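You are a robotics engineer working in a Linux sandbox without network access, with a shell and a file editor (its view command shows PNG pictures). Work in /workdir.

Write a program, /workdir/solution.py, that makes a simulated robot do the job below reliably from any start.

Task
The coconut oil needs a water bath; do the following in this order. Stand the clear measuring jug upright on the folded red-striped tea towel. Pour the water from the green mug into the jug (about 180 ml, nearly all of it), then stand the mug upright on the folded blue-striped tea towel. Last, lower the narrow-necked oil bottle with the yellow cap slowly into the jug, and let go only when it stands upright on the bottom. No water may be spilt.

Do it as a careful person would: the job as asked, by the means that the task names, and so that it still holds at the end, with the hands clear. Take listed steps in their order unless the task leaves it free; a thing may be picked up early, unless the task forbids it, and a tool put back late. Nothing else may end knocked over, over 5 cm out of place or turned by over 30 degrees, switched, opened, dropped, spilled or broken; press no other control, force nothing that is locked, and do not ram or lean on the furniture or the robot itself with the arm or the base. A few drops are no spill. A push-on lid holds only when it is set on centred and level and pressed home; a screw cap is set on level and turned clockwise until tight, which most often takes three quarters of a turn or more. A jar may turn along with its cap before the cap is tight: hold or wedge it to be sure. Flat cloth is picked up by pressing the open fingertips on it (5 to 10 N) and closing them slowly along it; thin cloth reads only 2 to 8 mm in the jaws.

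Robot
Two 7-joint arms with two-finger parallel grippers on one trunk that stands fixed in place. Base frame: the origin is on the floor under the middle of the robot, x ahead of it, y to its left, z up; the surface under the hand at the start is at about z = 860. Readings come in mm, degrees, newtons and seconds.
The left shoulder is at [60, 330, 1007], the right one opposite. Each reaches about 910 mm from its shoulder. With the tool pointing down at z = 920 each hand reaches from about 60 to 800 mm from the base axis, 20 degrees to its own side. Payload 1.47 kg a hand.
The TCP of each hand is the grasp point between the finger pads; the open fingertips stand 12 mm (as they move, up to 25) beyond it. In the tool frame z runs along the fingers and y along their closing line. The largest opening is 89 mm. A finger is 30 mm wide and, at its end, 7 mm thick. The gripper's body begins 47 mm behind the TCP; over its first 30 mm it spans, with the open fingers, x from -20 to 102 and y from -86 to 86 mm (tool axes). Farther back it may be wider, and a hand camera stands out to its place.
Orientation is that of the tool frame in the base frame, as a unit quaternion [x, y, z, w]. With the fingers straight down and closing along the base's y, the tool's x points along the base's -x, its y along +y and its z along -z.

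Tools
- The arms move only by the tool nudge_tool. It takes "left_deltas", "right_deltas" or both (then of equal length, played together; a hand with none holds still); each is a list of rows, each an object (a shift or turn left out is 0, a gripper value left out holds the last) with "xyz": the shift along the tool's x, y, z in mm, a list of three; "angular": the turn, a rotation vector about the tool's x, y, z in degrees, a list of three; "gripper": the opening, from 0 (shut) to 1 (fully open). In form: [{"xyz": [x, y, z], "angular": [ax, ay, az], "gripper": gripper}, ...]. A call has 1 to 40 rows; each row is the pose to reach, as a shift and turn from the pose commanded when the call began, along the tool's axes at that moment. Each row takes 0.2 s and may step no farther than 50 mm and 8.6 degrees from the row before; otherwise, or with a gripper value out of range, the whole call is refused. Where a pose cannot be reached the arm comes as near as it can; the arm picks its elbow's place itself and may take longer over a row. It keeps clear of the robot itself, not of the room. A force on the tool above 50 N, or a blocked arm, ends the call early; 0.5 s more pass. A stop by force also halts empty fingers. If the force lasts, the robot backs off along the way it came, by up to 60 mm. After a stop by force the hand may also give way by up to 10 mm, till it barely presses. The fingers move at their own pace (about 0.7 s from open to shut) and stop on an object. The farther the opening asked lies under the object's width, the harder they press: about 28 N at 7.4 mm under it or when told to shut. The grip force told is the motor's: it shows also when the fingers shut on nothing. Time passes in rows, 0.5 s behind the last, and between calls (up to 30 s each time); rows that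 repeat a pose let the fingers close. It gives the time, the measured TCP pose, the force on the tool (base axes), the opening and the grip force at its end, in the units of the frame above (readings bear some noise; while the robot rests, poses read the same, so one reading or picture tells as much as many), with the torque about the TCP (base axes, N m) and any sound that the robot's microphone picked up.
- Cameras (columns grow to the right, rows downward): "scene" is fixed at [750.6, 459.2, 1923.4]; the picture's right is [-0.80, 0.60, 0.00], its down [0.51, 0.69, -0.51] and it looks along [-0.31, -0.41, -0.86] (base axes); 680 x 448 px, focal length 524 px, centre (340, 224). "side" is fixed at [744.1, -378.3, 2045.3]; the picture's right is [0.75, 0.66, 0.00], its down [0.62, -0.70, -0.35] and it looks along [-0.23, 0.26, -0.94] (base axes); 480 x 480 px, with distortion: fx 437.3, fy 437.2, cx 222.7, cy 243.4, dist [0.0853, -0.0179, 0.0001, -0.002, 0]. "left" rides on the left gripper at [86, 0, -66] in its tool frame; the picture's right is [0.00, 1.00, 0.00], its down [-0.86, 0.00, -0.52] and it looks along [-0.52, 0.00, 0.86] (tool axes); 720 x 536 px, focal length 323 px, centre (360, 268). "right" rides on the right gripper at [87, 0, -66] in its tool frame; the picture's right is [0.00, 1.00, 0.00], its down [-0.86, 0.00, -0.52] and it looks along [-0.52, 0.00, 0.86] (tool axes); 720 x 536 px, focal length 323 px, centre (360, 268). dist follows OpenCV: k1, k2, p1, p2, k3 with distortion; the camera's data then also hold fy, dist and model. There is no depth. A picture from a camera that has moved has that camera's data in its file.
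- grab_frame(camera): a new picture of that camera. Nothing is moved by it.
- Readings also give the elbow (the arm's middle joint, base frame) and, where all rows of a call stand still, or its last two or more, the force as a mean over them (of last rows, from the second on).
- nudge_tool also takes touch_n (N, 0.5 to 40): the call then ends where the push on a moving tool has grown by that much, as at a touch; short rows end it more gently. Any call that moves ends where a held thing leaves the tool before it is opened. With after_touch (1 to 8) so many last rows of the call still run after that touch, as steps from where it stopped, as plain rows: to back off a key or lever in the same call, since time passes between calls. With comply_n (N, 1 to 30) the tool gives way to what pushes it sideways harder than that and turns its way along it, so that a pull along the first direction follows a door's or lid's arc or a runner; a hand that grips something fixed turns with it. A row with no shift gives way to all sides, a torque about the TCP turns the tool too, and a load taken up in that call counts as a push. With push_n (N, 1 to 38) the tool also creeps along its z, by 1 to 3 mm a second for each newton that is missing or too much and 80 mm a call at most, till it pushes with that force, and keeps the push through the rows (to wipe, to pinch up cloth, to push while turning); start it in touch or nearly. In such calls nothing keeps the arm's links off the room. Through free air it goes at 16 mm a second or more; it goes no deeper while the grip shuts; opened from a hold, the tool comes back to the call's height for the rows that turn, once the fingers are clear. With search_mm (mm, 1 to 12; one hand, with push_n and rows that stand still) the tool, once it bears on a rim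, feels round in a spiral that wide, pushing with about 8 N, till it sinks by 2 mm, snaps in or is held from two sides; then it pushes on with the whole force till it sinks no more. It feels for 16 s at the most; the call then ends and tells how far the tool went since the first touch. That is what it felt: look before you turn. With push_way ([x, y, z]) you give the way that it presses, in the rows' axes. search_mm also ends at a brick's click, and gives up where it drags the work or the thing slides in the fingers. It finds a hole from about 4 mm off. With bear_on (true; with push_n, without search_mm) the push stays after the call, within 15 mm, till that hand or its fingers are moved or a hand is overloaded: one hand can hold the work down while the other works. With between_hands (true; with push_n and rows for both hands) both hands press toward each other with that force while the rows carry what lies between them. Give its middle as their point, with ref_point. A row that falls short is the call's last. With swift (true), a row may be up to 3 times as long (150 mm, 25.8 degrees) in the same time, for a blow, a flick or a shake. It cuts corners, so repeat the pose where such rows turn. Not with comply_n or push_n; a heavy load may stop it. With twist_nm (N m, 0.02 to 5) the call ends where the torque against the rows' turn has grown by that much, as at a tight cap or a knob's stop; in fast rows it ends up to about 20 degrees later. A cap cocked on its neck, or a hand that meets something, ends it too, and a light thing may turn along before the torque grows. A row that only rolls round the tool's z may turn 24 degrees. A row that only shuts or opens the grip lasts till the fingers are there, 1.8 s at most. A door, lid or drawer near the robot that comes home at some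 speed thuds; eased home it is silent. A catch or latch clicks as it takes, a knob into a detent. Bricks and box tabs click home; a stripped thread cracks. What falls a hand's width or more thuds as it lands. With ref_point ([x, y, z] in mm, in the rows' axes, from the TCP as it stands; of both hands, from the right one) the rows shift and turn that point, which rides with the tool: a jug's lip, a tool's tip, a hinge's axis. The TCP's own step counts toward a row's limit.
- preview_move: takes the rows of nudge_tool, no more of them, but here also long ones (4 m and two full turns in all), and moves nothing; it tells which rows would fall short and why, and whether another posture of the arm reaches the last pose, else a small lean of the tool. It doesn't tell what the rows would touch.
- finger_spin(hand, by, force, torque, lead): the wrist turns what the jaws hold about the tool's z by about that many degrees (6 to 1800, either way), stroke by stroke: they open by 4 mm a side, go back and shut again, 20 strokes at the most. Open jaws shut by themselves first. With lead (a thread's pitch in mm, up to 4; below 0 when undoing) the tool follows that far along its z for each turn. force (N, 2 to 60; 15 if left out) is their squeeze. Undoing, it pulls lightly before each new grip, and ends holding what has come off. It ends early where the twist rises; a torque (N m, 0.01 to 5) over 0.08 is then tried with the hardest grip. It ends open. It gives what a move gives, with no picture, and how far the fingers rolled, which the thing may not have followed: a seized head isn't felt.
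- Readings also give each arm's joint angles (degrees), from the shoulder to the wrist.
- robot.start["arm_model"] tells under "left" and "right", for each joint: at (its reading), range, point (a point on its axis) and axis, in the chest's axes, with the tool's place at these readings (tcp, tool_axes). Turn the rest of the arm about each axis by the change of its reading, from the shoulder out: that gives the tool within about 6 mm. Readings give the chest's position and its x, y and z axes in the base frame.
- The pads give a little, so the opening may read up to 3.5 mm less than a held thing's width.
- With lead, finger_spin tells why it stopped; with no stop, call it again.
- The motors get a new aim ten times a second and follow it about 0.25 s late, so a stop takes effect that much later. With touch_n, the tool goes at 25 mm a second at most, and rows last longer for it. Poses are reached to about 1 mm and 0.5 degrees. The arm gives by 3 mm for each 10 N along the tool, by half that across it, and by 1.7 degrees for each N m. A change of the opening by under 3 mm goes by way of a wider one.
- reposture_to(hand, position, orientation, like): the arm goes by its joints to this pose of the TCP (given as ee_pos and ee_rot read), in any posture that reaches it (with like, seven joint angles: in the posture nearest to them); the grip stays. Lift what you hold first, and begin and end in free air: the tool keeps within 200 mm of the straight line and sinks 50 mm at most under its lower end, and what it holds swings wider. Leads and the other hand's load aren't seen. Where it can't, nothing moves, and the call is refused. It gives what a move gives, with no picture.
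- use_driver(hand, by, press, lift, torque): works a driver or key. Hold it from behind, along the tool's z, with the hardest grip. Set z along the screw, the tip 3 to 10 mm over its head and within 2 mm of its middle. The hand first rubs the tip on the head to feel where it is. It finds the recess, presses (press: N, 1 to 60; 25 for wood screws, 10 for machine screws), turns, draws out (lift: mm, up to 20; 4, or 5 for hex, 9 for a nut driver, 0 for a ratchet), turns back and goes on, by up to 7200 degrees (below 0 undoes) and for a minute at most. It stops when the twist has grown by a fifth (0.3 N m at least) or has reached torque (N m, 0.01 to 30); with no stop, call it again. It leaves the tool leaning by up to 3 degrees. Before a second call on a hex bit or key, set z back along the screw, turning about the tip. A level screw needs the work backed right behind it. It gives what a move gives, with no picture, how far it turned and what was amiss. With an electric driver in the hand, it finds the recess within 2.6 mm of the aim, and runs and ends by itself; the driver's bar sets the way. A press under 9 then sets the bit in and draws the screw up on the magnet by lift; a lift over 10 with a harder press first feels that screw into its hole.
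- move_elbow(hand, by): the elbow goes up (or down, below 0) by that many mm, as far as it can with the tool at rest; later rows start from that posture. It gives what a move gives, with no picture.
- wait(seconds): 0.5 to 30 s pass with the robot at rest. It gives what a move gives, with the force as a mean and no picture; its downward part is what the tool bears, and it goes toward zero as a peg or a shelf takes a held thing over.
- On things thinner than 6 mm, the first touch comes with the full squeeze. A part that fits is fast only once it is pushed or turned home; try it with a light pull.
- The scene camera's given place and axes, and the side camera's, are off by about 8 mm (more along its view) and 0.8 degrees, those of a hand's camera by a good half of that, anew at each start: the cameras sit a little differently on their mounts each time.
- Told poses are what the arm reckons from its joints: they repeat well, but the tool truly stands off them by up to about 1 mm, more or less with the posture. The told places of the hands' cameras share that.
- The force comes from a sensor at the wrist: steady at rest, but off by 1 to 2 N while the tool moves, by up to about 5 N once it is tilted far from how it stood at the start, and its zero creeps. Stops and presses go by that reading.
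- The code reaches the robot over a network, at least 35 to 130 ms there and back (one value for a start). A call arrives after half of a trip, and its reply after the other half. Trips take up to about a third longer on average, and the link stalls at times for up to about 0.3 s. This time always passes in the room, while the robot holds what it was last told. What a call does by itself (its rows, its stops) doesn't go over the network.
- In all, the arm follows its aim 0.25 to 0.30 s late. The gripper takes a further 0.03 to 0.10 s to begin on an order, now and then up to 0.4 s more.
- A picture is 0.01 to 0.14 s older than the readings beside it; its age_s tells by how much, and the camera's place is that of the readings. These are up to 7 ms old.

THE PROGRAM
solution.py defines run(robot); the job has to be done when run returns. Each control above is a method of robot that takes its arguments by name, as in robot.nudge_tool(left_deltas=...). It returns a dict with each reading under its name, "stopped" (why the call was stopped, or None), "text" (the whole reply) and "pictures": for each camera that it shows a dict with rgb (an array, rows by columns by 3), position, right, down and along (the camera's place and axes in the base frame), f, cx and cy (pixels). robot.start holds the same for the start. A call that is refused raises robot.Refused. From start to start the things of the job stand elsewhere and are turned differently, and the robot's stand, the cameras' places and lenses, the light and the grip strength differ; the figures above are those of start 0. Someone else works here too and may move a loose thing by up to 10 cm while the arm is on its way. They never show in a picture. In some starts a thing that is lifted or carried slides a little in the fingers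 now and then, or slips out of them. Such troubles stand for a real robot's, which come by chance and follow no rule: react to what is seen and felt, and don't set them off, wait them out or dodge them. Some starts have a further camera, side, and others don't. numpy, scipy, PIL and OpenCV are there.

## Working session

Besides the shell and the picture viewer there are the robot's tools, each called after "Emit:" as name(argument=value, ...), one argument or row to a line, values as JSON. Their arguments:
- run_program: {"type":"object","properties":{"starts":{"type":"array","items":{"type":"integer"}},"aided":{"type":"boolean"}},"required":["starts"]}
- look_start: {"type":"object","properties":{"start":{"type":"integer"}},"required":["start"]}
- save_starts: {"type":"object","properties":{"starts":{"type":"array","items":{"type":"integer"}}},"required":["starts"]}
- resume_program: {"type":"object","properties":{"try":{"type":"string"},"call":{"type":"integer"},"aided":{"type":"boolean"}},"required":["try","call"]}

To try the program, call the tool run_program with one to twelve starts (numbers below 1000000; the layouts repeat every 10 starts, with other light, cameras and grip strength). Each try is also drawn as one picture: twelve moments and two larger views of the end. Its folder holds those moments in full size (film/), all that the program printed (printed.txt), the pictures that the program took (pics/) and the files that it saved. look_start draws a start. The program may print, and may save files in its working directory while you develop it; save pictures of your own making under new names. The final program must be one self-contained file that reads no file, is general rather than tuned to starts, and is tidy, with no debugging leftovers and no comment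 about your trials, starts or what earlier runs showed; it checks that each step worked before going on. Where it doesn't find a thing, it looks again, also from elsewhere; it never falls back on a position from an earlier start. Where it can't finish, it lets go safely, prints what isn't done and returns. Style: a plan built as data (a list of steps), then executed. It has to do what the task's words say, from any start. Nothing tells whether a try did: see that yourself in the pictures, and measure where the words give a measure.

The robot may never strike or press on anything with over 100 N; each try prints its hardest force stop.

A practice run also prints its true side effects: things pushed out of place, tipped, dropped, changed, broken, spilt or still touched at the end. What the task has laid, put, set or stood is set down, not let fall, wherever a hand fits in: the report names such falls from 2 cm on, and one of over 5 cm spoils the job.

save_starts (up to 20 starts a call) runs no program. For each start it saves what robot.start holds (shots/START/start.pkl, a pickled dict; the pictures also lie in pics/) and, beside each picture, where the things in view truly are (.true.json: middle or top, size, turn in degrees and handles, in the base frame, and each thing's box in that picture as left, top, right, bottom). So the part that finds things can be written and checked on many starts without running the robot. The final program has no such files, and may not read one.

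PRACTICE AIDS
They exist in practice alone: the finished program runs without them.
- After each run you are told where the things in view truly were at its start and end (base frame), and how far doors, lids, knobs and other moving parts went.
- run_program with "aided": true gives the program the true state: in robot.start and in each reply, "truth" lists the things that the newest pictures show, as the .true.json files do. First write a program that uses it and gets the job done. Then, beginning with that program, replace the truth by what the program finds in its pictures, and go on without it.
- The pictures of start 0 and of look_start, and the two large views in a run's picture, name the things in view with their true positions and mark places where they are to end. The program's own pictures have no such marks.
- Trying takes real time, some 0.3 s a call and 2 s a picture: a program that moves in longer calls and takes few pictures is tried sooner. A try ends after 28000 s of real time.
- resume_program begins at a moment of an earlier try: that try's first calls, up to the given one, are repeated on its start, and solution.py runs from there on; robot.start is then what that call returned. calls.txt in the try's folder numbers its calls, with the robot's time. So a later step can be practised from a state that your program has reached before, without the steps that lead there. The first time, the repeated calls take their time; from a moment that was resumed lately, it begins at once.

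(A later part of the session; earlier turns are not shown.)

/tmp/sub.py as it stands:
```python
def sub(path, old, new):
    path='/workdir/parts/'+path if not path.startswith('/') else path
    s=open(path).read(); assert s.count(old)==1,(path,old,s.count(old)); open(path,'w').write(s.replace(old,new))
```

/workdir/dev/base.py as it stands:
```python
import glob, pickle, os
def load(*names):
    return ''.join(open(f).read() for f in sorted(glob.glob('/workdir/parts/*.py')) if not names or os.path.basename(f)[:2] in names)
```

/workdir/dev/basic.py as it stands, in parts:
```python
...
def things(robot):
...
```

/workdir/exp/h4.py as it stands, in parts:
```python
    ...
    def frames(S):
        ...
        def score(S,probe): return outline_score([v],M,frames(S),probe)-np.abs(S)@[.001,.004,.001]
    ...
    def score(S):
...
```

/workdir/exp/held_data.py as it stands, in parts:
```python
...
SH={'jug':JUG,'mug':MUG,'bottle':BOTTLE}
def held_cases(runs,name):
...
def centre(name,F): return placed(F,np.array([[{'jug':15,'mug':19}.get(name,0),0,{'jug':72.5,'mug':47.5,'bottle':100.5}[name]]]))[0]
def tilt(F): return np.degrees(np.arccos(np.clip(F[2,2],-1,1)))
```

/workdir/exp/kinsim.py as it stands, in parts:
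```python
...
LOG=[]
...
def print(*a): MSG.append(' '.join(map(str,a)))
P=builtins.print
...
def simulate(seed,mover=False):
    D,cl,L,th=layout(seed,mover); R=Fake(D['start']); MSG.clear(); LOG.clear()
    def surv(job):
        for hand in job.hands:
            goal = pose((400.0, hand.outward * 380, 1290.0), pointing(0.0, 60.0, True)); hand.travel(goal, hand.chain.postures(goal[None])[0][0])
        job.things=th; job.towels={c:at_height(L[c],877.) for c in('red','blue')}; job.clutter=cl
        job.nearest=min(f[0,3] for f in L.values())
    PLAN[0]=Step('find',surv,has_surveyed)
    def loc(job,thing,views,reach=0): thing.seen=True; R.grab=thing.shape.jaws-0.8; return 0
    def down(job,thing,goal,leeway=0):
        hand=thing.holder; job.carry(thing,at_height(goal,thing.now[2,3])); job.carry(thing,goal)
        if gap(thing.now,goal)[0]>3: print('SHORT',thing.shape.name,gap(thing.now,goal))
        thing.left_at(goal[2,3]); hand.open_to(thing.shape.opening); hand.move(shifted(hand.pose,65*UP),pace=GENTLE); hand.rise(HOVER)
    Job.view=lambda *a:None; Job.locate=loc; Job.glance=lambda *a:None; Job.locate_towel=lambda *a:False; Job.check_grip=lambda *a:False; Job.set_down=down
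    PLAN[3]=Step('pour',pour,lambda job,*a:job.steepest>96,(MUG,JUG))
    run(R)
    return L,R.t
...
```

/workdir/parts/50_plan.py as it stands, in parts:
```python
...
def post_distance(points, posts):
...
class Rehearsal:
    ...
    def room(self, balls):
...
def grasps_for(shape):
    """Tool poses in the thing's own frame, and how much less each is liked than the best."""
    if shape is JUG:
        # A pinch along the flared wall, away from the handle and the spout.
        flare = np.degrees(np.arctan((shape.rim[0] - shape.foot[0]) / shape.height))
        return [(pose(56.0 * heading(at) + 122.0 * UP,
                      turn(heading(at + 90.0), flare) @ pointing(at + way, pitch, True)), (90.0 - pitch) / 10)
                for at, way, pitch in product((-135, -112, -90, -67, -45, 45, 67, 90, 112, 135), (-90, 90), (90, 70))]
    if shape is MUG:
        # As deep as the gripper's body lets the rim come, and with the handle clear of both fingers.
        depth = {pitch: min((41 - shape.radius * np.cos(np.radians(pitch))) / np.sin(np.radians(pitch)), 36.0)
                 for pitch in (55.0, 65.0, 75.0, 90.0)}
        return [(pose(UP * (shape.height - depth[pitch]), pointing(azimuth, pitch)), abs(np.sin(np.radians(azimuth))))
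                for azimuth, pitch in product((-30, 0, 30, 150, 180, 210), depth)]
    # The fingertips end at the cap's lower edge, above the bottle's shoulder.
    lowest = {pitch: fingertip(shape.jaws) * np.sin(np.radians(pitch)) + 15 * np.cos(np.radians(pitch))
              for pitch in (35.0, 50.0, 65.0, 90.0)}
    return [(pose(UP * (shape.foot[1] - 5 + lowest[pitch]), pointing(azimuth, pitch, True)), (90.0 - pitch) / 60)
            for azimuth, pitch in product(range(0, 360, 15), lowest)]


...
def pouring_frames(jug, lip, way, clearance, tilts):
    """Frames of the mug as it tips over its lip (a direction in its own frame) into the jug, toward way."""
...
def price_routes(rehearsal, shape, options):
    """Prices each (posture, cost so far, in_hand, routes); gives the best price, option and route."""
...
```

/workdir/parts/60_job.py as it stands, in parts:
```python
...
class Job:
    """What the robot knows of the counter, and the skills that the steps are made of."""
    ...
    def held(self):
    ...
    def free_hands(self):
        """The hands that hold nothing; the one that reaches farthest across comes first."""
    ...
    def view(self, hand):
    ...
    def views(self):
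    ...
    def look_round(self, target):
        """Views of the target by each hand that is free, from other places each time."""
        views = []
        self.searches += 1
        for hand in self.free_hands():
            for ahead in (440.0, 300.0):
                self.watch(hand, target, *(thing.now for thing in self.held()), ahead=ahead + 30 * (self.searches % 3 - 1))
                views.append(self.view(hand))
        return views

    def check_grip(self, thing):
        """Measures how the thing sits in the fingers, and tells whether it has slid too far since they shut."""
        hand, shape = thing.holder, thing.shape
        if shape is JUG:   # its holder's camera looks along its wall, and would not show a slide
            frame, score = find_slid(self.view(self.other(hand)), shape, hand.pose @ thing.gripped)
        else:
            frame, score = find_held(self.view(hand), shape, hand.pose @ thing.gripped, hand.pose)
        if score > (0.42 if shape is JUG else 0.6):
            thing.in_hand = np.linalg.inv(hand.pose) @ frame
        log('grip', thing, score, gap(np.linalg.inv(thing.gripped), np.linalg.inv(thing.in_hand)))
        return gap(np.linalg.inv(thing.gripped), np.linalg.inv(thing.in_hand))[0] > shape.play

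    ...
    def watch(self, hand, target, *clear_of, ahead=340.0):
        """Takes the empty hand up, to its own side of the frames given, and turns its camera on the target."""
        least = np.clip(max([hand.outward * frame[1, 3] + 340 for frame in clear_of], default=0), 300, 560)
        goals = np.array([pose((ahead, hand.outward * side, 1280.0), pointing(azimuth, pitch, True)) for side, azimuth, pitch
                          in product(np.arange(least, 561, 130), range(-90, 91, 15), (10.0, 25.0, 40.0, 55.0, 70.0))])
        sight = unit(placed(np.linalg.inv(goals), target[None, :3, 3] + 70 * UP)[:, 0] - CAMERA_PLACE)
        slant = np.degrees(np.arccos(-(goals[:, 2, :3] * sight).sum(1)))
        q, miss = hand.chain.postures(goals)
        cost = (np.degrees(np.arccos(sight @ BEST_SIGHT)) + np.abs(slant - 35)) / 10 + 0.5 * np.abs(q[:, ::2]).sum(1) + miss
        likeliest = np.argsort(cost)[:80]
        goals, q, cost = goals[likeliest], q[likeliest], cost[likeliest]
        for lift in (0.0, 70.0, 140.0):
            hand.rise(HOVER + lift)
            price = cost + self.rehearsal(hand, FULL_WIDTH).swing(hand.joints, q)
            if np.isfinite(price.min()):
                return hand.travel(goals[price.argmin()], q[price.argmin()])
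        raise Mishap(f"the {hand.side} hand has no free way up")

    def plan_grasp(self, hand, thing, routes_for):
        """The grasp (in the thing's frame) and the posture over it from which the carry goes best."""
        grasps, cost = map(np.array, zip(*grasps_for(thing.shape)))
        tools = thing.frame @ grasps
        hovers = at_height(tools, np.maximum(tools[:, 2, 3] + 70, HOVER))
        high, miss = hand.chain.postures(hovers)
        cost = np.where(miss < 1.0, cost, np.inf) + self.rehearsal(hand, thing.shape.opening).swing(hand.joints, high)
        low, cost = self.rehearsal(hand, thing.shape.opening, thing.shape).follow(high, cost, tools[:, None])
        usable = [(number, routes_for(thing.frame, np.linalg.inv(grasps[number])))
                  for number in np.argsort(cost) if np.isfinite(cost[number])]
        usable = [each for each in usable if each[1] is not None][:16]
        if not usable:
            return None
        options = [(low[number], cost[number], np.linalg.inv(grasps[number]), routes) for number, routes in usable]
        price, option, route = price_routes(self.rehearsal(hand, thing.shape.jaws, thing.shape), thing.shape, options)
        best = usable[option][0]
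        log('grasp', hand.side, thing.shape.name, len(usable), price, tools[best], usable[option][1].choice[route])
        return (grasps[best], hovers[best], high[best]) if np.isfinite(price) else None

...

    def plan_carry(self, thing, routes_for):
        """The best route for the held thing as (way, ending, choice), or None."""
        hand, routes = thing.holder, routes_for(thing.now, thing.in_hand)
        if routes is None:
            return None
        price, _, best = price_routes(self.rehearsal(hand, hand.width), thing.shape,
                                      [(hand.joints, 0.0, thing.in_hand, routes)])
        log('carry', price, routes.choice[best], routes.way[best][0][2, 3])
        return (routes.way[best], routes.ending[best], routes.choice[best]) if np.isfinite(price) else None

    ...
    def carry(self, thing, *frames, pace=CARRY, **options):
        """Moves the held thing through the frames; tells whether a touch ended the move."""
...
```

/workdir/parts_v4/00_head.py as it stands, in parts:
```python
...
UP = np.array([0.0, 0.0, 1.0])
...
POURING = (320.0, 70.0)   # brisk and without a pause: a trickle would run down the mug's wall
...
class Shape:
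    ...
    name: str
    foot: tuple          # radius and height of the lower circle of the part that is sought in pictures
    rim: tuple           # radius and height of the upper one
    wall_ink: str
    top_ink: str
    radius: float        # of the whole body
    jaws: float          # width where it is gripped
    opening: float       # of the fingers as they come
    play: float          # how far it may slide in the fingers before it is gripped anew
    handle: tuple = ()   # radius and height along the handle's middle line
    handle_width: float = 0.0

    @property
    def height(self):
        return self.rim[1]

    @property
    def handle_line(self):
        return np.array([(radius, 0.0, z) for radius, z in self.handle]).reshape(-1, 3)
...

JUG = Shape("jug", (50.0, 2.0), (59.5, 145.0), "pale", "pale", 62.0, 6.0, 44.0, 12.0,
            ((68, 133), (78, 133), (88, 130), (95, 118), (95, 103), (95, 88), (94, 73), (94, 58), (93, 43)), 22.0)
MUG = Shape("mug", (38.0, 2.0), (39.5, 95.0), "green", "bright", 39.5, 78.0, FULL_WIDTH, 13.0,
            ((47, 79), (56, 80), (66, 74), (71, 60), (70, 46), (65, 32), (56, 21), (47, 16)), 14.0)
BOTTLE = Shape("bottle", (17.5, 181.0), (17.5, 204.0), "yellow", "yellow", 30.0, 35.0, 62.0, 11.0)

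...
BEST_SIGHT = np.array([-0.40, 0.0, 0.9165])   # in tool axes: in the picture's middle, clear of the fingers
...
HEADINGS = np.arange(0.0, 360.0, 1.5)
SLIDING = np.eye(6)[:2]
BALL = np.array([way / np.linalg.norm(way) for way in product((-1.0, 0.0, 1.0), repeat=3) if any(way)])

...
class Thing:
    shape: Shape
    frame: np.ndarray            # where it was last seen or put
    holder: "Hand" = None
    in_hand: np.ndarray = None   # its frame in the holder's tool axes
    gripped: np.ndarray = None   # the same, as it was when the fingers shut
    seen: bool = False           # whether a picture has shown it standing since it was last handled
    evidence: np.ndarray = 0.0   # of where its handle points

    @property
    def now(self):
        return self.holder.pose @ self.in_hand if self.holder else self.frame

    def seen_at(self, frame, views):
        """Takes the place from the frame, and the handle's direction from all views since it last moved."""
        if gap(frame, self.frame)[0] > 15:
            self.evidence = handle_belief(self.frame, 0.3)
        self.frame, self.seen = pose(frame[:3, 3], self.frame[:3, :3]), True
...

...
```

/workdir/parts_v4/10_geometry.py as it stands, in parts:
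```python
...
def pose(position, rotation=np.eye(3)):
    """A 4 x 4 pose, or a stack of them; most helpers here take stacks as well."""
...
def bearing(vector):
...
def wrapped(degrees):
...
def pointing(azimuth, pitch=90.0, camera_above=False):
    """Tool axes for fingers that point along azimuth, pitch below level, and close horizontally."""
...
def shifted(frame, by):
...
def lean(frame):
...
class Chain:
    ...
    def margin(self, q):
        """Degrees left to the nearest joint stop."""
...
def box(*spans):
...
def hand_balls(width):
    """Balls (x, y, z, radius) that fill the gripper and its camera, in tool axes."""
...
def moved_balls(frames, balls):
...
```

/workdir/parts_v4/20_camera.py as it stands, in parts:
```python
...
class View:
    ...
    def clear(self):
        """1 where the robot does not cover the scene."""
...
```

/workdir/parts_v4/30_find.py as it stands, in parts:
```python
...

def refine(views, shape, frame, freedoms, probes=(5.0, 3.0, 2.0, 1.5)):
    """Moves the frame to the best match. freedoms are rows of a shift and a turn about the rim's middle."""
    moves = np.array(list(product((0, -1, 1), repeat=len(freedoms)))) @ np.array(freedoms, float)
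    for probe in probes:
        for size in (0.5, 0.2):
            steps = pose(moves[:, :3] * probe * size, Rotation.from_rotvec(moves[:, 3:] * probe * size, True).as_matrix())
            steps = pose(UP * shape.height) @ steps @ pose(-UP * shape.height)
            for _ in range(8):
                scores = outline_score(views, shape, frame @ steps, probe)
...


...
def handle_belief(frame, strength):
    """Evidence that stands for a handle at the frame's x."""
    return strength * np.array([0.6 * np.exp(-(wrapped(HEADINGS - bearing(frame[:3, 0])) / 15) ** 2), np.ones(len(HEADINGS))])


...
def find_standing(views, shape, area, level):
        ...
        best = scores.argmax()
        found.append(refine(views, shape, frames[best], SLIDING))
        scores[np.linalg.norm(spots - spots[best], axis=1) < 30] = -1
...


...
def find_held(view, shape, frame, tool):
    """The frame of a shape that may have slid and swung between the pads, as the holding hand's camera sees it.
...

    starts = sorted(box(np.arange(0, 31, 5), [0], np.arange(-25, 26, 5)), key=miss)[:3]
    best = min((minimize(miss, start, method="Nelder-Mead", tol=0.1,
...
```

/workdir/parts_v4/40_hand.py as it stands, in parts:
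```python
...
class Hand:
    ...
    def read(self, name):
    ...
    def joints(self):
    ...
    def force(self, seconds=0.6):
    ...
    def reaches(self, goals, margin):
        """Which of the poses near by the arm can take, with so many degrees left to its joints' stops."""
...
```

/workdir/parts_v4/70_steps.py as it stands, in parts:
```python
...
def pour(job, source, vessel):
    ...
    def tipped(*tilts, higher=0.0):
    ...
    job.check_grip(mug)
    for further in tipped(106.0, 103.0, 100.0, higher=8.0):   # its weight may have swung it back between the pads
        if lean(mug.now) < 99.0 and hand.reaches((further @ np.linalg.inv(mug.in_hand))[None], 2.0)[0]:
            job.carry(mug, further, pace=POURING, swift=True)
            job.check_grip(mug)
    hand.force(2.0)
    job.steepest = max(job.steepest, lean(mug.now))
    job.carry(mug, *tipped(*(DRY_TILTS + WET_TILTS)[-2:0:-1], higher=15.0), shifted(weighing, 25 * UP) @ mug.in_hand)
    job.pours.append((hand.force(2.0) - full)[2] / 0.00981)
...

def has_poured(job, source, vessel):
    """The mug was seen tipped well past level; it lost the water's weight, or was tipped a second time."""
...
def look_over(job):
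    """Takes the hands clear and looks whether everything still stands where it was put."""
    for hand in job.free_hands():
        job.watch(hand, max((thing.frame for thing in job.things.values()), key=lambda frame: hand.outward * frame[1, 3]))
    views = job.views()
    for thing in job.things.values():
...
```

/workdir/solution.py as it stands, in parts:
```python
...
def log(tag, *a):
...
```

View /workdir/viz/a.png

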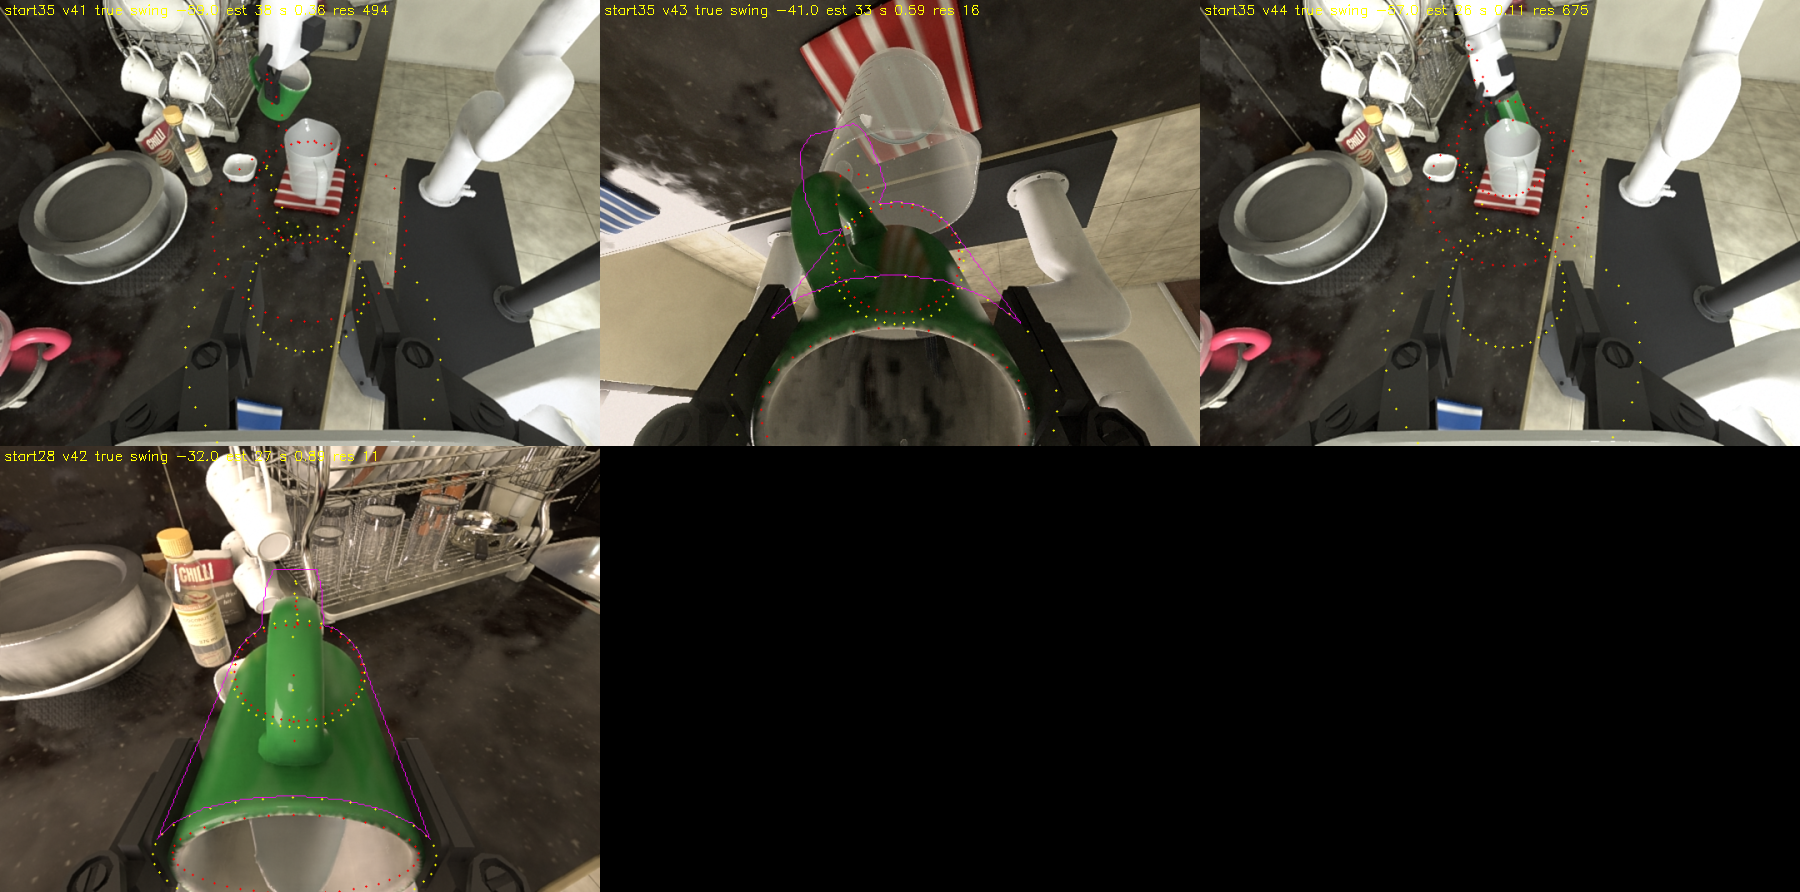

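```bash
cd /workdir && export OMP_NUM_THREADS=1; python3 - <<'EOF'
exec(open('/tmp/sub.py').read())
sub('30_find.py','np.arange(-25, 26, 5)','np.arange(-48, 49, 6) if swings else [0]')
EOF
cat > exp/h15.py <<'EOF'
exec(open('/workdir/exp/held_data.py').read())
runs=sorted(os.path.basename(p) for p in glob.glob('/workdir/runs/01[89]_*') if os.path.exists(p+'/dev.pkl'))
for name in ('mug','bottle'):
    R=[]
    for run in runs:
        for c in held_cases([run],name):
            v=c['get'](c['i']); F,s=find_held(v,SH[name],c['nominal'],c['m']['T'])
            e=np.linalg.norm(c['truth'][3]-centre(name,F)); e0=np.linalg.norm(c['truth'][3]-centre(name,c['nominal']))
            R.append((s,e,e0,tilt(F)-c['truth'][2],run,c['i']))
    print(name,len(R),'score pct',np.percentile([r[0] for r in R],[0,2,10,50]).round(2),'err pct',np.percentile([r[1] for r in R],[50,90,98,100]).round(1))
    for r in sorted(R):
        if r[0]<0.72 or r[1]>5 or r[2]>10: print('  s %.2f err %.1f nominal err %.1f dtilt %.0f %s v%d'%r)
EOF
python3 exp/h15.py
```

```text
mug 254 score pct [0.54 0.75 0.86 0.92] err pct [ 1.3  3.1  5.2 11.1]
  s 0.54 err 11.1 nominal err 43.3 dtilt 11 019_start35 v42
  s 0.59 err 6.1 nominal err 33.6 dtilt -8 019_start35 v43
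  s 0.70 err 5.2 nominal err 30.5 dtilt -6 019_start35 v46
  s 0.72 err 4.9 nominal err 30.5 dtilt -6 019_start35 v45
  s 0.73 err 5.8 nominal err 30.2 dtilt -6 019_start35 v47
  s 0.75 err 5.7 nominal err 30.1 dtilt -6 019_start35 v48
  s 0.83 err 6.0 nominal err 2.0 dtilt -3 019_start32 v65
  s 0.85 err 5.0 nominal err 27.0 dtilt -6 018_start28 v43
  s 0.85 err 5.0 nominal err 1.8 dtilt 2 019_start32 v62
  s 0.87 err 1.1 nominal err 22.9 dtilt -3 019_start38 v81
  s 0.88 err 2.8 nominal err 27.5 dtilt -4 018_start28 v45
  s 0.89 err 2.6 nominal err 27.4 dtilt -5 018_start28 v44
  s 0.89 err 2.7 nominal err 27.0 dtilt 5 018_start28 v42
  s 0.90 err 1.1 nominal err 16.4 dtilt -3 018_start25 v43
  s 0.90 err 2.5 nominal err 17.3 dtilt -3 018_start25 v46
  s 0.91 err 2.0 nominal err 10.5 dtilt -2 018_start26 v53
  s 0.91 err 1.9 nominal err 24.3 dtilt 0 019_start33 v54
  s 0.91 err 2.7 nominal err 26.8 dtilt -6 018_start28 v46
  s 0.91 err 2.2 nominal err 17.1 dtilt 2 018_start25 v42
  s 0.91 err 2.7 nominal err 23.3 dtilt 3 019_start38 v80
  s 0.91 err 1.6 nominal err 16.8 dtilt -3 018_start25 v44
  s 0.91 err 2.0 nominal err 17.0 dtilt -3 018_start25 v45
  s 0.92 err 0.6 nominal err 20.6 dtilt -0 019_start30 v56
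  s 0.92 err 1.2 nominal err 13.3 dtilt -2 019_start39 v52
  s 0.92 err 1.8 nominal err 10.6 dtilt 0 019_start30 v43
  s 0.92 err 1.1 nominal err 14.1 dtilt 1 018_start26 v54
  s 0.92 err 1.6 nominal err 10.4 dtilt 0 019_start33 v48
  s 0.92 err 2.2 nominal err 22.7 dtilt -2 019_start38 v83
  s 0.92 err 1.4 nominal err 12.5 dtilt 0 019_start30 v53
  s 0.92 err 2.7 nominal err 23.0 dtilt -2 019_start38 v82
  s 0.93 err 3.0 nominal err 24.3 dtilt -2 019_start33 v53
  s 0.93 err 3.2 nominal err 23.1 dtilt -2 019_start38 v84
  s 0.93 err 1.9 nominal err 13.4 dtilt -0 018_start26 v55
  s 0.93 err 3.6 nominal err 23.7 dtilt -2 019_start33 v52
  s 0.93 err 1.0 nominal err 13.5 dtilt -2 019_start39 v53
  s 0.93 err 1.7 nominal err 10.4 dtilt 1 019_start30 v46
  s 0.93 err 2.8 nominal err 23.0 dtilt 2 019_start38 v79
  s 0.93 err 0.9 nominal err 10.8 dtilt 0 019_start33 v46
  s 0.93 err 0.9 nominal err 17.4 dtilt 0 019_start30 v55
  s 0.93 err 1.1 nominal err 10.2 dtilt -0 019_start30 v50
  s 0.93 err 3.9 nominal err 24.4 dtilt -1 019_start33 v57
  s 0.93 err 1.8 nominal err 29.8 dtilt -0 018_start26 v34
  s 0.94 err 0.6 nominal err 12.4 dtilt -1 019_start30 v54
  s 0.94 err 4.3 nominal err 11.3 dtilt -5 019_start33 v68
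  s 0.94 err 2.6 nominal err 20.4 dtilt 1 018_start26 v56
  s 0.94 err 2.5 nominal err 24.2 dtilt -0 019_start33 v55
  s 0.94 err 1.7 nominal err 29.6 dtilt 0 018_start26 v33
  s 0.94 err 3.3 nominal err 18.8 dtilt 2 019_start39 v54
  s 0.94 err 3.6 nominal err 10.9 dtilt 1 019_start33 v65
  s 0.95 err 3.9 nominal err 24.3 dtilt -1 019_start33 v56
  s 0.95 err 3.6 nominal err 21.2 dtilt -0 019_start39 v55
  s 0.95 err 1.3 nominal err 12.6 dtilt -2 019_start30 v52
  s 0.95 err 1.1 nominal err 10.6 dtilt 1 019_start33 v43
  s 0.95 err 0.7 nominal err 10.7 dtilt 1 019_start33 v50
  s 0.95 err 1.6 nominal err 14.6 dtilt 1 019_start31 v50
  s 0.97 err 3.0 nominal err 11.0 dtilt 2 019_start33 v62
bottle 84 score pct [0.53 0.6  0.74 0.87] err pct [ 2.3  4.2 16.7 18.4]
  s 0.53 err 17.0 nominal err 1.3 dtilt 0 019_start35 v125
  s 0.58 err 15.7 nominal err 1.6 dtilt 0 019_start35 v128
  s 0.61 err 16.6 nominal err 1.3 dtilt 0 019_start35 v130
  s 0.62 err 1.0 nominal err 1.3 dtilt 0 019_start31 v109
  s 0.63 err 18.4 nominal err 1.2 dtilt 0 019_start35 v132
  s 0.64 err 1.7 nominal err 1.1 dtilt 0 019_start31 v116
  s 0.65 err 1.2 nominal err 1.3 dtilt 0 019_start31 v114
  s 0.67 err 2.5 nominal err 1.0 dtilt 0 019_start31 v112
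  s 0.84 err 3.1 nominal err 13.7 dtilt 0 019_start34 v92
  s 0.86 err 5.1 nominal err 0.2 dtilt 0 019_start31 v73
  s 0.88 err 2.7 nominal err 13.9 dtilt 0 019_start34 v91
  s 0.88 err 6.8 nominal err 0.7 dtilt 0 018_start28 v64
```

```bash
cd /workdir && export OMP_NUM_THREADS=1 OPENBLAS_NUM_THREADS=1; cat > exp/kpitch.py <<'EOF'
import sys; sys.argv=['x']; exec(open('/workdir/exp/kinsim.py').read().split("if __name__")[0])
_pg=Job.plan_grasp; _gf=grasps_for
class Done(Exception): pass
def pg(job,hand,thing,routes_for):
    global grasps_for
    if thing.shape is not MUG: return _pg(job,hand,thing,routes_for)
    out=[]
    for pitch in (55,65,75,90):
        grasps_for=lambda s:[g for g in _gf(s) if abs(np.degrees(np.arcsin(-g[0][2,2].clip(-1,1)))-pitch)<1]
        LOG.clear(); _pg(job,hand,thing,routes_for); out.append(f"{pitch}: {LOG[-1][4]:.1f} {np.array(LOG[-1][6],float)}" if LOG else '-')
    grasps_for=_gf; P(*out,sep=' | '); raise Done
Job.plan_grasp=pg
for seed in range(10):
    try: simulate(seed)
    except Done: pass
jug=pose((0,0,0.))
for pitch in (55,65,75,85,95,105,115):
    d=min((41-39.5*np.cos(np.radians(55)))/np.sin(np.radians(55)),36)
    g=pose(UP*(95-d),pointing(180.,float(pitch)))
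    P(pitch,[ (post_distance((b:=moved_balls(shifted(pouring_frames(jug,180.,0.,c,[106.]),8*UP)@g,hand_balls(77.)))[...,:3],[(0,0,62,0,145)])-b[...,3]).min().round() for c in (26.,40.)])
EOF
python3 exp/kpitch.py; for d in runs/018_*; do echo $d $(grep -m1 -A1 "closed 7" $d/log.txt | head -1 | cut -c1-80); done; awk '/BAD/ || /{/' /tmp/k3.txt | cut -c1-250; wc -l /tmp/k3.txt
```

```text
55: 6.4 [180.  80.  26.] | 65: 8.4 [180. 100.  40.] | 75: 13.1 [180. 100.  40.] | 90: inf [180.   0.  26.]
55: 6.9 [150. 120.  26.] | 65: 8.9 [150. 120.  40.] | 75: 14.5 [150. 140.  40.] | 90: inf [150.   0.  26.]
55: 5.9 [180. 140.  26.] | 65: 8.3 [180. 120.  40.] | 75: 13.7 [180. 120.  40.] | 90: inf [180.   0.  26.]
55: 5.4 [180. 120.  26.] | 65: 7.8 [180. 120.  40.] | 75: 13.0 [180. 100.  40.] | 90: inf [180.   0.  26.]
55: 6.1 [180. 120.  26.] | 65: 8.3 [180. 120.  40.] | 75: 13.4 [180. 120.  40.] | 90: inf [180.   0.  26.]
55: 6.4 [150. 140.  26.] | 65: 8.6 [150. 140.  40.] | 75: 13.9 [180. 140.  40.] | 90: inf [180.   0.  26.]
55: 5.7 [180. 120.  26.] | 65: 8.1 [180. 120.  40.] | 75: 13.3 [180. 120.  40.] | 90: inf [180.   0.  26.]
55: 6.1 [-150.  100.   26.] | 65: 7.9 [180. 100.  40.] | 75: 14.0 [180. 100.  40.] | 90: inf [180.   0.  26.]
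55: 7.0 [180. 160.  26.] | 65: 9.4 [180. 160.  40.] | 75: 14.7 [180. 160.  40.] | 90: inf [180.   0.  26.]
55: 5.5 [180. 140.  26.] | 65: 7.8 [180. 140.  40.] | 75: 13.1 [180. 140.  40.] | 90: inf [180.   0.  26.]
55 [np.float64(47.0), np.float64(61.0)]
65 [np.float64(28.0), np.float64(42.0)]
75 [np.float64(9.0), np.float64(22.0)]
85 [np.float64(-10.0), np.float64(4.0)]
95 [np.float64(-25.0), np.float64(-11.0)]
105 [np.float64(-38.0), np.float64(-24.0)]
115 [np.float64(-48.0), np.float64(-34.0)]
runs/018_start10 [160s #94 v33] closed 77.10 28.1 [ 0. 0.7 -0.2] [-0. -0. -0.]
runs/018_start12 [170s #100 v33] closed 77.30 28.2 [ 0.5 1.1 -0.2] [-0.1 0.1 -0.1]
runs/018_start13 [167s #100 v33] closed 77.20 27.6 [ 0.3 -0.1 -0.4] [0. 0. 0.1]
runs/018_start14 [160s #94 v33] closed 77.20 28.1 [ 2.7 -0.2 1.4] [-0.1 0. -0. ]
runs/018_start21 [168s #97 v33] closed 78.90 27.3 [-0.1 0. 2.4] [0.1 0.1 0. ]
runs/018_start25 [162s #97 v33] closed 78.80 27.7 [ 2.3 0. -0.2] [ 0.2 0. -0. ]
runs/018_start26 [165s #96 v33] closed 77.20 27.9 [ 0.7 -0.4 -1. ] [ 0. 0.1 -0.1]
runs/018_start27 [168s #96 v33] closed 77.50 28.3 [-0.1 -0.2 0.2] [ 0. 0. -0.]
runs/018_start28 [168s #98 v33] closed 77.10 23.2 [-0.4 -1.8 -0.6] [ 0.2 -0.1 0.1]
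runs/018_start29 [177s #99 v33] closed 77.20 28.1 [-0.3 0.6 -0.3] [-0.1 -0. 0. ]
1009 OK  mug [ 367. -523.] 169 red [ 441. -118.] lj:0.8 rm:7.5 lm:0.4 rb:inf lb:inf rb:-2.1 lb:inf {'ug: there is no way for the bottle to the jug': 1} 13s
21 /tmp/k3.txt
```

```bash
cd /workdir && python3 - <<'EOF'
exec(open('/tmp/sub.py').read())
sub('00_head.py','''    play: float          # how far it may slide in the fingers before it is gripped anew
''','''    play: float          # how far it may slide in the fingers before it is gripped anew
    trust: float         # the least score at which a match of it in the fingers is believed
''')
sub('00_head.py','62.0, 6.0, 44.0, 12.0,','62.0, 6.0, 44.0, 12.0, 0.42,')
sub('00_head.py','FULL_WIDTH, 13.0,','FULL_WIDTH, 13.0, 0.45,')
sub('00_head.py','62.0, 11.0)','62.0, 11.0, 0.7)')
sub('00_head.py','seen: bool = False           # whether a picture has shown it standing since it was last handled','seen: bool = False           # whether the last look for it found it; not so once it is let go')
sub('60_job.py','''        if score > (0.42 if shape is JUG else 0.6):
            thing.in_hand''','''        thing.seen = score > shape.trust
        if thing.seen:
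            thing.in_hand''')
sub('60_job.py','''    def plan_carry(self, thing, routes_for):''','''    def can_hold_at(self, thing, frames):
        """At which of the frames near by the thing's holder reaches it and has room."""
        hand, tools = thing.holder, frames @ np.linalg.inv(thing.in_hand)
        rehearsal = self.rehearsal(hand, hand.width)
        return hand.reaches(tools, 2.0) & (rehearsal.room(moved_balls(tools, rehearsal.hand)).min(1) > 0.0)

    def plan_carry(self, thing, routes_for):''')
sub('70_steps.py','''    for further in tipped(106.0, 103.0, 100.0, higher=8.0):   # its weight may have swung it back between the pads
        if lean(mug.now) < 99.0 and hand.reaches((further @ np.linalg.inv(mug.in_hand))[None], 2.0)[0]:
            job.carry(mug, further, pace=POURING, swift=True)
            job.check_grip(mug)
    hand.force(2.0)
    job.steepest = max(job.steepest, lean(mug.now))
''','''    further = np.vstack([tipped(tilt, higher=higher) for tilt, higher in product((106, 103, 100), (8, 20, 32))])
    for _ in range(3):   # its weight may have swung it back between the pads
        if lean(mug.now) < 99.0 and (usable := job.can_hold_at(mug, further)).any():
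            job.carry(mug, further[usable.argmax()], pace=POURING, swift=True)
            job.check_grip(mug)
    hand.force(2.0)
    job.steepest = max(job.steepest, mug.seen * lean(mug.now))
''')
sub('50_plan.py','''        # As deep as the gripper's body lets the rim come, and with the handle clear of both fingers.
''','''        # As deep as the gripper's body lets the rim come, with the handle clear of both fingers,
        # and in directions where the pads lie flat on the wall.
''')
sub('/workdir/exp/kinsim.py',"Job.check_grip=lambda *a:False","Job.check_grip=lambda job,th:setattr(th,'seen',True) or False")
EOF
grep -n "tilt 10[0-9]\|tilt [789][0-9] \|poured" runs/018_start28/log.txt runs/019_start38/log.txt runs/019_start33/log.txt | cut -c1-200; grep -n -A8 "tilt 108 |" runs/018_start28/log.txt | cut -c1-190
```

```text
runs/018_start28/log.txt:91:[193s #115 v42] carried False 77.10 mug foot [ 462. -159. 1115.] tilt 108 | true-est [ 11.1  -3.8 -25.3] tilt 76 
runs/018_start28/log.txt:92:[194s #117 v43] grip mug foot [ 468. -161. 1070.] tilt 81 | true-est [-1.5  0.8 -2.5] tilt 76 0.89 (np.float64(11.580709911995562), np.float64(26.6807557583627)) 
runs/018_start28/log.txt:93:[197s #118 v43] carried False 77.10 mug foot [ 467. -161. 1114.] tilt 102 | true-est [-1.   0.7 -3.2] tilt 96 
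runs/018_start28/log.txt:95:[208s #121 v43] poured [np.float64(177.3700305810398)] 
runs/019_start38/log.txt:199:[373s #240 v79] carried False 77.30 mug foot [ 457. -160. 1115.] tilt 108 | true-est [ 10.4  -4.6 -21.3] tilt 78 
runs/019_start38/log.txt:200:[374s #242 v80] grip mug foot [ 461. -161. 1072.] tilt 80 | true-est [-0.5 -0.5 -2.8] tilt 78 0.93 (np.float64(7.11351456685283), np.float64(25.738799601342375)) 
runs/019_start38/log.txt:201:[376s #243 v80] carried False 77.30 mug foot [ 459. -161. 1120.] tilt 106 | true-est [ 0.6 -1.3 -3.1] tilt 104 
runs/019_start38/log.txt:202:[376s #244 v81] grip mug foot [ 460. -161. 1120.] tilt 106 | true-est [ 0.  -1.1 -2.4] tilt 104 0.91 (np.float64(8.21916538738787), np.float64(25.448072911136418)) 
runs/019_start38/log.txt:204:[387s #247 v81] poured [np.float64(240.57084607543322)] 106.24 
runs/019_start33/log.txt:124:[269s #168 v52] carried False 77.60 mug foot [ 494. -274. 1115.] tilt 108 | true-est [  4.9  -9.3 -15.5] tilt 87 
runs/019_start33/log.txt:125:[270s #170 v53] grip mug foot [ 495. -276. 1082.] tilt 86 | true-est [ 1.  -2.4 -1.8] tilt 87 0.93 (np.float64(9.570719134511686), np.float64(22.089898709904855)) 
runs/019_start33/log.txt:126:[272s #171 v53] carried False 77.60 mug foot [ 493. -277. 1119.] tilt 106 | true-est [ 1.3 -3.5 -0.5] tilt 108 
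runs/019_start33/log.txt:127:[272s #172 v54] grip mug foot [ 494. -278. 1120.] tilt 107 | true-est [ 0.7 -2.4 -0.1] tilt 108 0.93 (np.float64(11.045153119770998), np.float64(21.433555377613402)) 
runs/019_start33/log.txt:129:[283s #175 v54] poured [np.float64(198.77675840978597)] 106.82 
91:[193s #115 v42] carried False 77.10 mug foot [ 462. -159. 1115.] tilt 108 | true-est [ 11.1  -3.8 -25.3] tilt 76 
92-[194s #117 v43] grip mug foot [ 468. -161. 1070.] tilt 81 | true-est [-1.5  0.8 -2.5] tilt 76 0.89 (np.float64(11.580709911995562), np.float64(26.6807557583627)) 
93-[197s #118 v43] carried False 77.10 mug foot [ 467. -161. 1114.] tilt 102 | true-est [-1.   0.7 -3.2] tilt 96 
94-[205s #120 v43] carried False 77.10 mug foot [ 386. -130. 1081.] tilt 26 | true-est [-1.8  0.9  2.4] tilt 31 
95-[208s #121 v43] poured [np.float64(177.3700305810398)] 
96-[208s #122 v44] grip mug foot [ 380. -128. 1081.] tilt 25 | true-est [ 4.2 -1.4  2.5] tilt 31 0.85 (np.float64(18.124945743061673), np.float64(26.323894007273772)) 
97-[213s #123 v44] carried False 77.10 mug foot [ 401. -305.  908.] tilt 0 | true-est [ 2.5 -0.5  4.1] tilt 6 
98-[213s #123 v44] STEP stand the mug on the blue towel 
99-[213s #124 v45] grip mug foot [ 405. -306.  909.] tilt 1 | true-est [-1.1  0.8  2.3] tilt 6 0.89 (np.float64(13.648121092462302), np.float64(26.73598088271523)) 
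```

```bash
cd /workdir && cat > final.sh <<'EOF'
#!/bin/bash
# clean build
cd /workdir; cat parts/*.py | grep -v '^\s*log(' > solution.py; python3 -c "import ast;ast.parse(open('solution.py').read())" && wc -l solution.py
EOF
chmod +x final.sh; ./final.sh; awk 'length>120 {print FILENAME": "FNR": "length}' parts/*.py; python3 -m pyflakes solution.py 2>&1 | head; python3 - <<'EOF'
import re,ast
s=open('/workdir/solution.py').read(); t=ast.parse(s)
names=set()
for n in ast.walk(t):
    if isinstance(n,(ast.FunctionDef,ast.ClassDef)): names.add(n.name)
    if isinstance(n,ast.Name) and isinstance(n.ctx,ast.Store): names.add(n.id)
    if isinstance(n,ast.alias): names.add(n.asname or n.name)
    if isinstance(n,ast.arg): names.add(n.arg)
print([n for n in names if len(re.findall(r'\b'+n+r'\b',s))<2])
for f in ast.walk(t):
    if isinstance(f,ast.FunctionDef):
        st={n.id for n in ast.walk(f) if isinstance(n,ast.Name) and isinstance(n.ctx,ast.Store)}|{a.arg for a in f.args.args}
        ld={n.id for n in ast.walk(f) if isinstance(n,ast.Name) and isinstance(n.ctx,ast.Load)}
        if st-ld-{'_','self'}: print(f.name,st-ld)
EOF
wc -l /tmp/k3.txt
```

```text
1464 solution.py
parts/30_find.py: 50: 122
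parts/30_find.py: 76: 126
parts/60_job.py: 121: 123
parts/60_job.py: 152: 125
parts/60_job.py: 157: 124
parts/70_steps.py: 174: 122
python3.13: No module named pyflakes
[]
has_poured {'vessel', 'source'}
plan_grasp {'route'}
27 /tmp/k3.txt
```

```bash
cd /workdir && python3 - <<'EOF'
exec(open('/tmp/sub.py').read())
sub('30_find.py','''            steps = pose(moves[:, :3] * probe * size, Rotation.from_rotvec(moves[:, 3:] * probe * size, True).as_matrix())
            steps = pose(UP * shape.height) @ steps @ pose(-UP * shape.height)
''','''            steps = pose(moves * probe * size)
''')
sub('30_find.py','''def refine(views, shape, frame, freedoms, probes=(5.0, 3.0, 2.0, 1.5)):
    """Moves the frame to the best match. freedoms are rows of a shift and a turn about the rim's middle."""
    moves = np.array(list(product((0, -1, 1), repeat=len(freedoms)))) @ np.array(freedoms, float)
    for probe in probes:
''','''def refine(views, shape, frame):
    """Slides the frame on its level to the best match; gives that and its score."""
    moves = box((0, -1, 1), (0, -1, 1), [0])
    for probe in (5.0, 3.0, 2.0, 1.5):
''')
sub('30_find.py','refine(views, shape, frames[best], SLIDING)','refine(views, shape, frames[best])')
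sub('00_head.py','SLIDING = np.eye(6)[:2]\n','')
sub('30_find.py','''    return strength * np.array([0.6 * np.exp(-(wrapped(HEADINGS - bearing(frame[:3, 0])) / 15) ** 2), np.ones(len(HEADINGS))])
''','''    off = wrapped(HEADINGS - bearing(frame[:3, 0]))
    return strength * np.array([0.6 * np.exp(-(off / 15) ** 2), np.ones_like(off)])
''')
sub('60_job.py','''        self.searches += 1
        for hand in self.free_hands():
            for ahead in (440.0, 300.0):
                self.watch(hand, target, *(thing.now for thing in self.held()), ahead=ahead + 30 * (self.searches % 3 - 1))
                views.append(self.view(hand))
''','''        self.searches += 1
        for hand, ahead in product(self.free_hands(), np.array([410.0, 270.0]) + 30 * (self.searches % 3)):
            self.watch(hand, target, *(thing.now for thing in self.held()), ahead=ahead)
            views.append(self.view(hand))
''')
sub('60_job.py','''        goals = np.array([pose((ahead, hand.outward * side, 1280.0), pointing(azimuth, pitch, True)) for side, azimuth, pitch
                          in product(np.arange(least, 561, 130), range(-90, 91, 15), (10.0, 25.0, 40.0, 55.0, 70.0))])
''','''        choices = product(np.arange(least, 561, 130), range(-90, 91, 15), (10.0, 25.0, 40.0, 55.0, 70.0))
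        goals = np.array([pose((ahead, hand.outward * side, 1280.0), pointing(azimuth, pitch, True))
                          for side, azimuth, pitch in choices])
''')
sub('60_job.py','''        cost = (np.degrees(np.arccos(sight @ BEST_SIGHT)) + np.abs(slant - 35)) / 10 + 0.5 * np.abs(q[:, ::2]).sum(1) + miss
''','''        askew = np.degrees(np.arccos(sight @ BEST_SIGHT)) + np.abs(slant - 35)
        cost = askew / 10 + 0.5 * np.abs(q[:, ::2]).sum(1) + miss
''')
sub('70_steps.py','''    for hand in job.free_hands():
        job.watch(hand, max((thing.frame for thing in job.things.values()), key=lambda frame: hand.outward * frame[1, 3]))
''','''    frames = np.array([thing.frame for thing in job.things.values()])
    for hand in job.free_hands():
        job.watch(hand, frames[(hand.outward * frames[:, 1, 3]).argmax()])
''')
sub('60_job.py','''        price, option, route = price_routes(self.rehearsal(hand, thing.shape.jaws, thing.shape), thing.shape, options)
''','''        price, option, _ = price_routes(self.rehearsal(hand, thing.shape.jaws, thing.shape), thing.shape, options)
''')
sub('60_job.py','usable[option][1].choice[route])','usable[option][1].choice[_])')
sub('70_steps.py','def has_poured(job, source, vessel):','def has_poured(job, *_):')
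EOF
grep -n "refine(" parts/*.py; awk 'length>120 {print FILENAME": "FNR": "length}' parts/*.py; sleep 500; awk '/BAD/ || /{/' /tmp/k3.txt | cut -c1-250; wc -l /tmp/k3.txt
```

```text
parts/30_find.py:45:def refine(views, shape, frame):
parts/30_find.py:102:        found.append(refine(views, shape, frames[best]))
1009 OK  mug [ 367. -523.] 169 red [ 441. -118.] lj:0.8 rm:7.5 lm:0.4 rb:inf lb:inf rb:-2.1 lb:inf {'ug: there is no way for the bottle to the jug': 1} 13s
1034 OK  mug [ 547. -441.] -13 red [ 360. -113.] lj:0.4 rm:9.3 lm:0.5 rb:inf lb:inf rb:-1.9 lb:inf {'ug: there is no way for the bottle to the jug': 1} 13s
1035 BAD mug [ 463. -583.] -16 red [447. -49.] lj:0.4 rm:6.2 rm:inf rm:11.7 rm:inf rm:11.7 rm:inf {'blue towel: there is no way to the blue towel': 8} 24s
1066 BAD mug [ 510. -416.] -46 red [ 360. -116.] lj:0.4 rm:6.2 {': the right hand did not arrive: out of reach': 1, 'is missing: the right hand has no free way up': 8} 7s
1070 OK  mug [ 457. -462.] 97 red [ 361. -155.] lj:0.5 rm:5.9 lm:1.5 rb:7.1 {': the right hand did not arrive: out of reach': 1} 9s
1072 BAD mug [ 493. -401.] -162 red [441. -56.] lj:0.3 rm:6.0 rm:inf rm:10.1 rm:inf rm:10.1 rm:inf {'blue towel: there is no way to the blue towel': 8} 27s
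87 /tmp/k3.txt
```

```bash
cd /workdir && export OMP_NUM_THREADS=1 OPENBLAS_NUM_THREADS=1; cat > exp/ktrace.py <<'EOF'
import sys; argv=sys.argv[1:]; sys.argv=['x']; exec(open('/workdir/exp/kinsim.py').read().split("if __name__")[0])
import traceback
_la=Thing.left_at
def la(s,l): _la(s,l); P('  left',s.shape.name,s.frame[:3,3],round(bearing(s.frame[:3,0])))
Thing.left_at=la
def log(*a):
    if a[0]=='grasp': P('  grasp',a[1],a[2],a[3],round(a[4],1))
_rec=Job.recover
def rec(job):
    tb=sys.exc_info(); P('  MISHAP',tb[1],[f.name for f in traceback.extract_tb(tb[2])][1:]) if tb[1] else 0
    for h in job.hands: P('     ',h.side,h.pose[:3,3],np.degrees(h.joints),h.chain.margin(h.joints[None]))
    _rec(job)
Job.recover=rec
for seed in map(int,argv):
    P('==',seed); L,_=simulate(seed,seed%2 and seed>=10); P({k:v[:2,3] for k,v in L.items()})
EOF
python3 exp/ktrace.py 1072 | head -24; python3 exp/ktrace.py 1066 | head -14;  python3 exp/ktrace.py 1070; python3 exp/kview.py 1035 1072 1066 1070; python3 -c "
import pickle;D=pickle.load(open('runs/018_start10/dev.pkl','rb'));print(D['start']['arm_model']['right']['range'])"
```

```text
== 1072
  grasp left jug 16 0.3
  left jug [441. -56. 877.] -4
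  grasp right mug 16 6.0
  left mug [ 441. -210.  860.] -90
  grasp right mug 12 inf
  grasp right mug 12 10.1
  MISHAP there is no way to the blue towel ['stand_on_towel']
      left [ 340.  560. 1280.] [ -69.    0.   -1.   76.   49.  129. -106.] [49.]
      right [ 441. -210.  970.] [ 10. -16.  -0. 134.  17.  60.  92.] [47.]
  left mug [ 441. -210.  860.] -90
  grasp right mug 12 inf
  grasp right mug 12 10.1
  MISHAP there is no way to the blue towel ['stand_on_towel']
      left [ 340.  560. 1280.] [ -69.    0.   -1.   76.   49.  129. -106.] [49.]
      right [ 441. -210.  970.] [ 10. -16.  -0. 134.  17.  60.  92.] [47.]
  left mug [ 441. -210.  860.] -90
  grasp right mug 12 inf
  grasp right mug 12 10.1
  MISHAP there is no way to the blue towel ['stand_on_towel']
      left [ 340.  560. 1280.] [ -69.    0.   -1.   76.   49.  129. -106.] [49.]
      right [ 441. -210.  970.] [ 10. -16.  -0. 134.  17.  60.  92.] [47.]
  left mug [ 441. -210.  860.] -90
  grasp right mug 12 inf
== 1066
  grasp left jug 16 0.4
  left jug [ 360. -116.  877.] -62
  grasp right mug 16 6.2
  left mug [430. 105. 860.] -20
  MISHAP the right hand did not arrive: out of reach ['stand_on_towel', 'pick', 'choose_grasp', 'watch', 'travel', 'go']
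      left [ 340.  300. 1280.] [ -36.  -22.   -4.  107.   60.  128. -105.] [50.]
      right [ 517. -164. 1169.] [ -0.  81.  44.  -3.  65. 145. -11.] [-0.]
  MISHAP the right hand has no free way up ['search', 'look_round', 'watch']
      left [ 340.  300. 1280.] [ -36.  -22.   -4.  107.   60.  128. -105.] [50.]
      right [ 515. -164. 1248.] [-13.  67.  66.  23.  47. 135. -13.] [26.]
  MISHAP the right hand has no free way up ['search', 'look_round', 'watch']
      left [ 340.  300. 1280.] [ -36.  -22.   -4.  107.   60.  128. -105.] [50.]
      right [ 515. -164. 1248.] [-13.  67.  66.  23.  47. 135. -13.] [26.]
== 1070
  grasp left jug 16 0.5
  left jug [ 361. -155.  877.] 8
  grasp right mug 16 5.9
  left mug [396.  -0. 860.] -35
  MISHAP the right hand did not arrive: out of reach ['stand_on_towel', 'pick', 'choose_grasp', 'watch', 'travel', 'go']
      left [ 340.  300. 1280.] [ -36.  -21.   -4.  107.   60.  128. -105.] [50.]
      right [ 355. -458. 1270.] [-64. 115. 175. 103. -44. 108. -10.] [0.]
  grasp left mug 16 1.5
  left mug [473. 450. 877.] -35
  grasp right bottle 16 7.1
  left bottle [ 361. -155.  881.] -93
{'jug': array([457., 200.]), 'red': array([ 361., -155.]), 'mug': array([ 457., -462.]), 'blue': array([473., 450.]), 'bottle': array([ 730., -147.])}
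1035 {'jug': array([454., 218.]), 'red': array([447., -49.]), 'mug': array([ 463., -583.]), 'blue': array([465., 413.]), 'bottle': array([730., -97.])}
1072 {'jug': array([492., 118.]), 'red': array([441., -56.]), 'mug': array([ 493., -401.]), 'blue': array([488., 347.]), 'bottle': array([730., -97.])}
1066 {'jug': array([455., 189.]), 'red': array([ 360., -116.]), 'mug': array([ 510., -416.]), 'blue': array([467., 394.]), 'bottle': array([730., -97.])}
1070 {'jug': array([457., 200.]), 'red': array([ 361., -155.]), 'mug': array([ 457., -462.]), 'blue': array([473., 450.]), 'bottle': array([ 730., -147.])}
[[-175.0, 175.0], [-116.0, 118.0], [-175.0, 175.0], [-3.0, 181.0], [-175.0, 175.0], [-95.0, 178.0], [-175.0, 175.0]]
```

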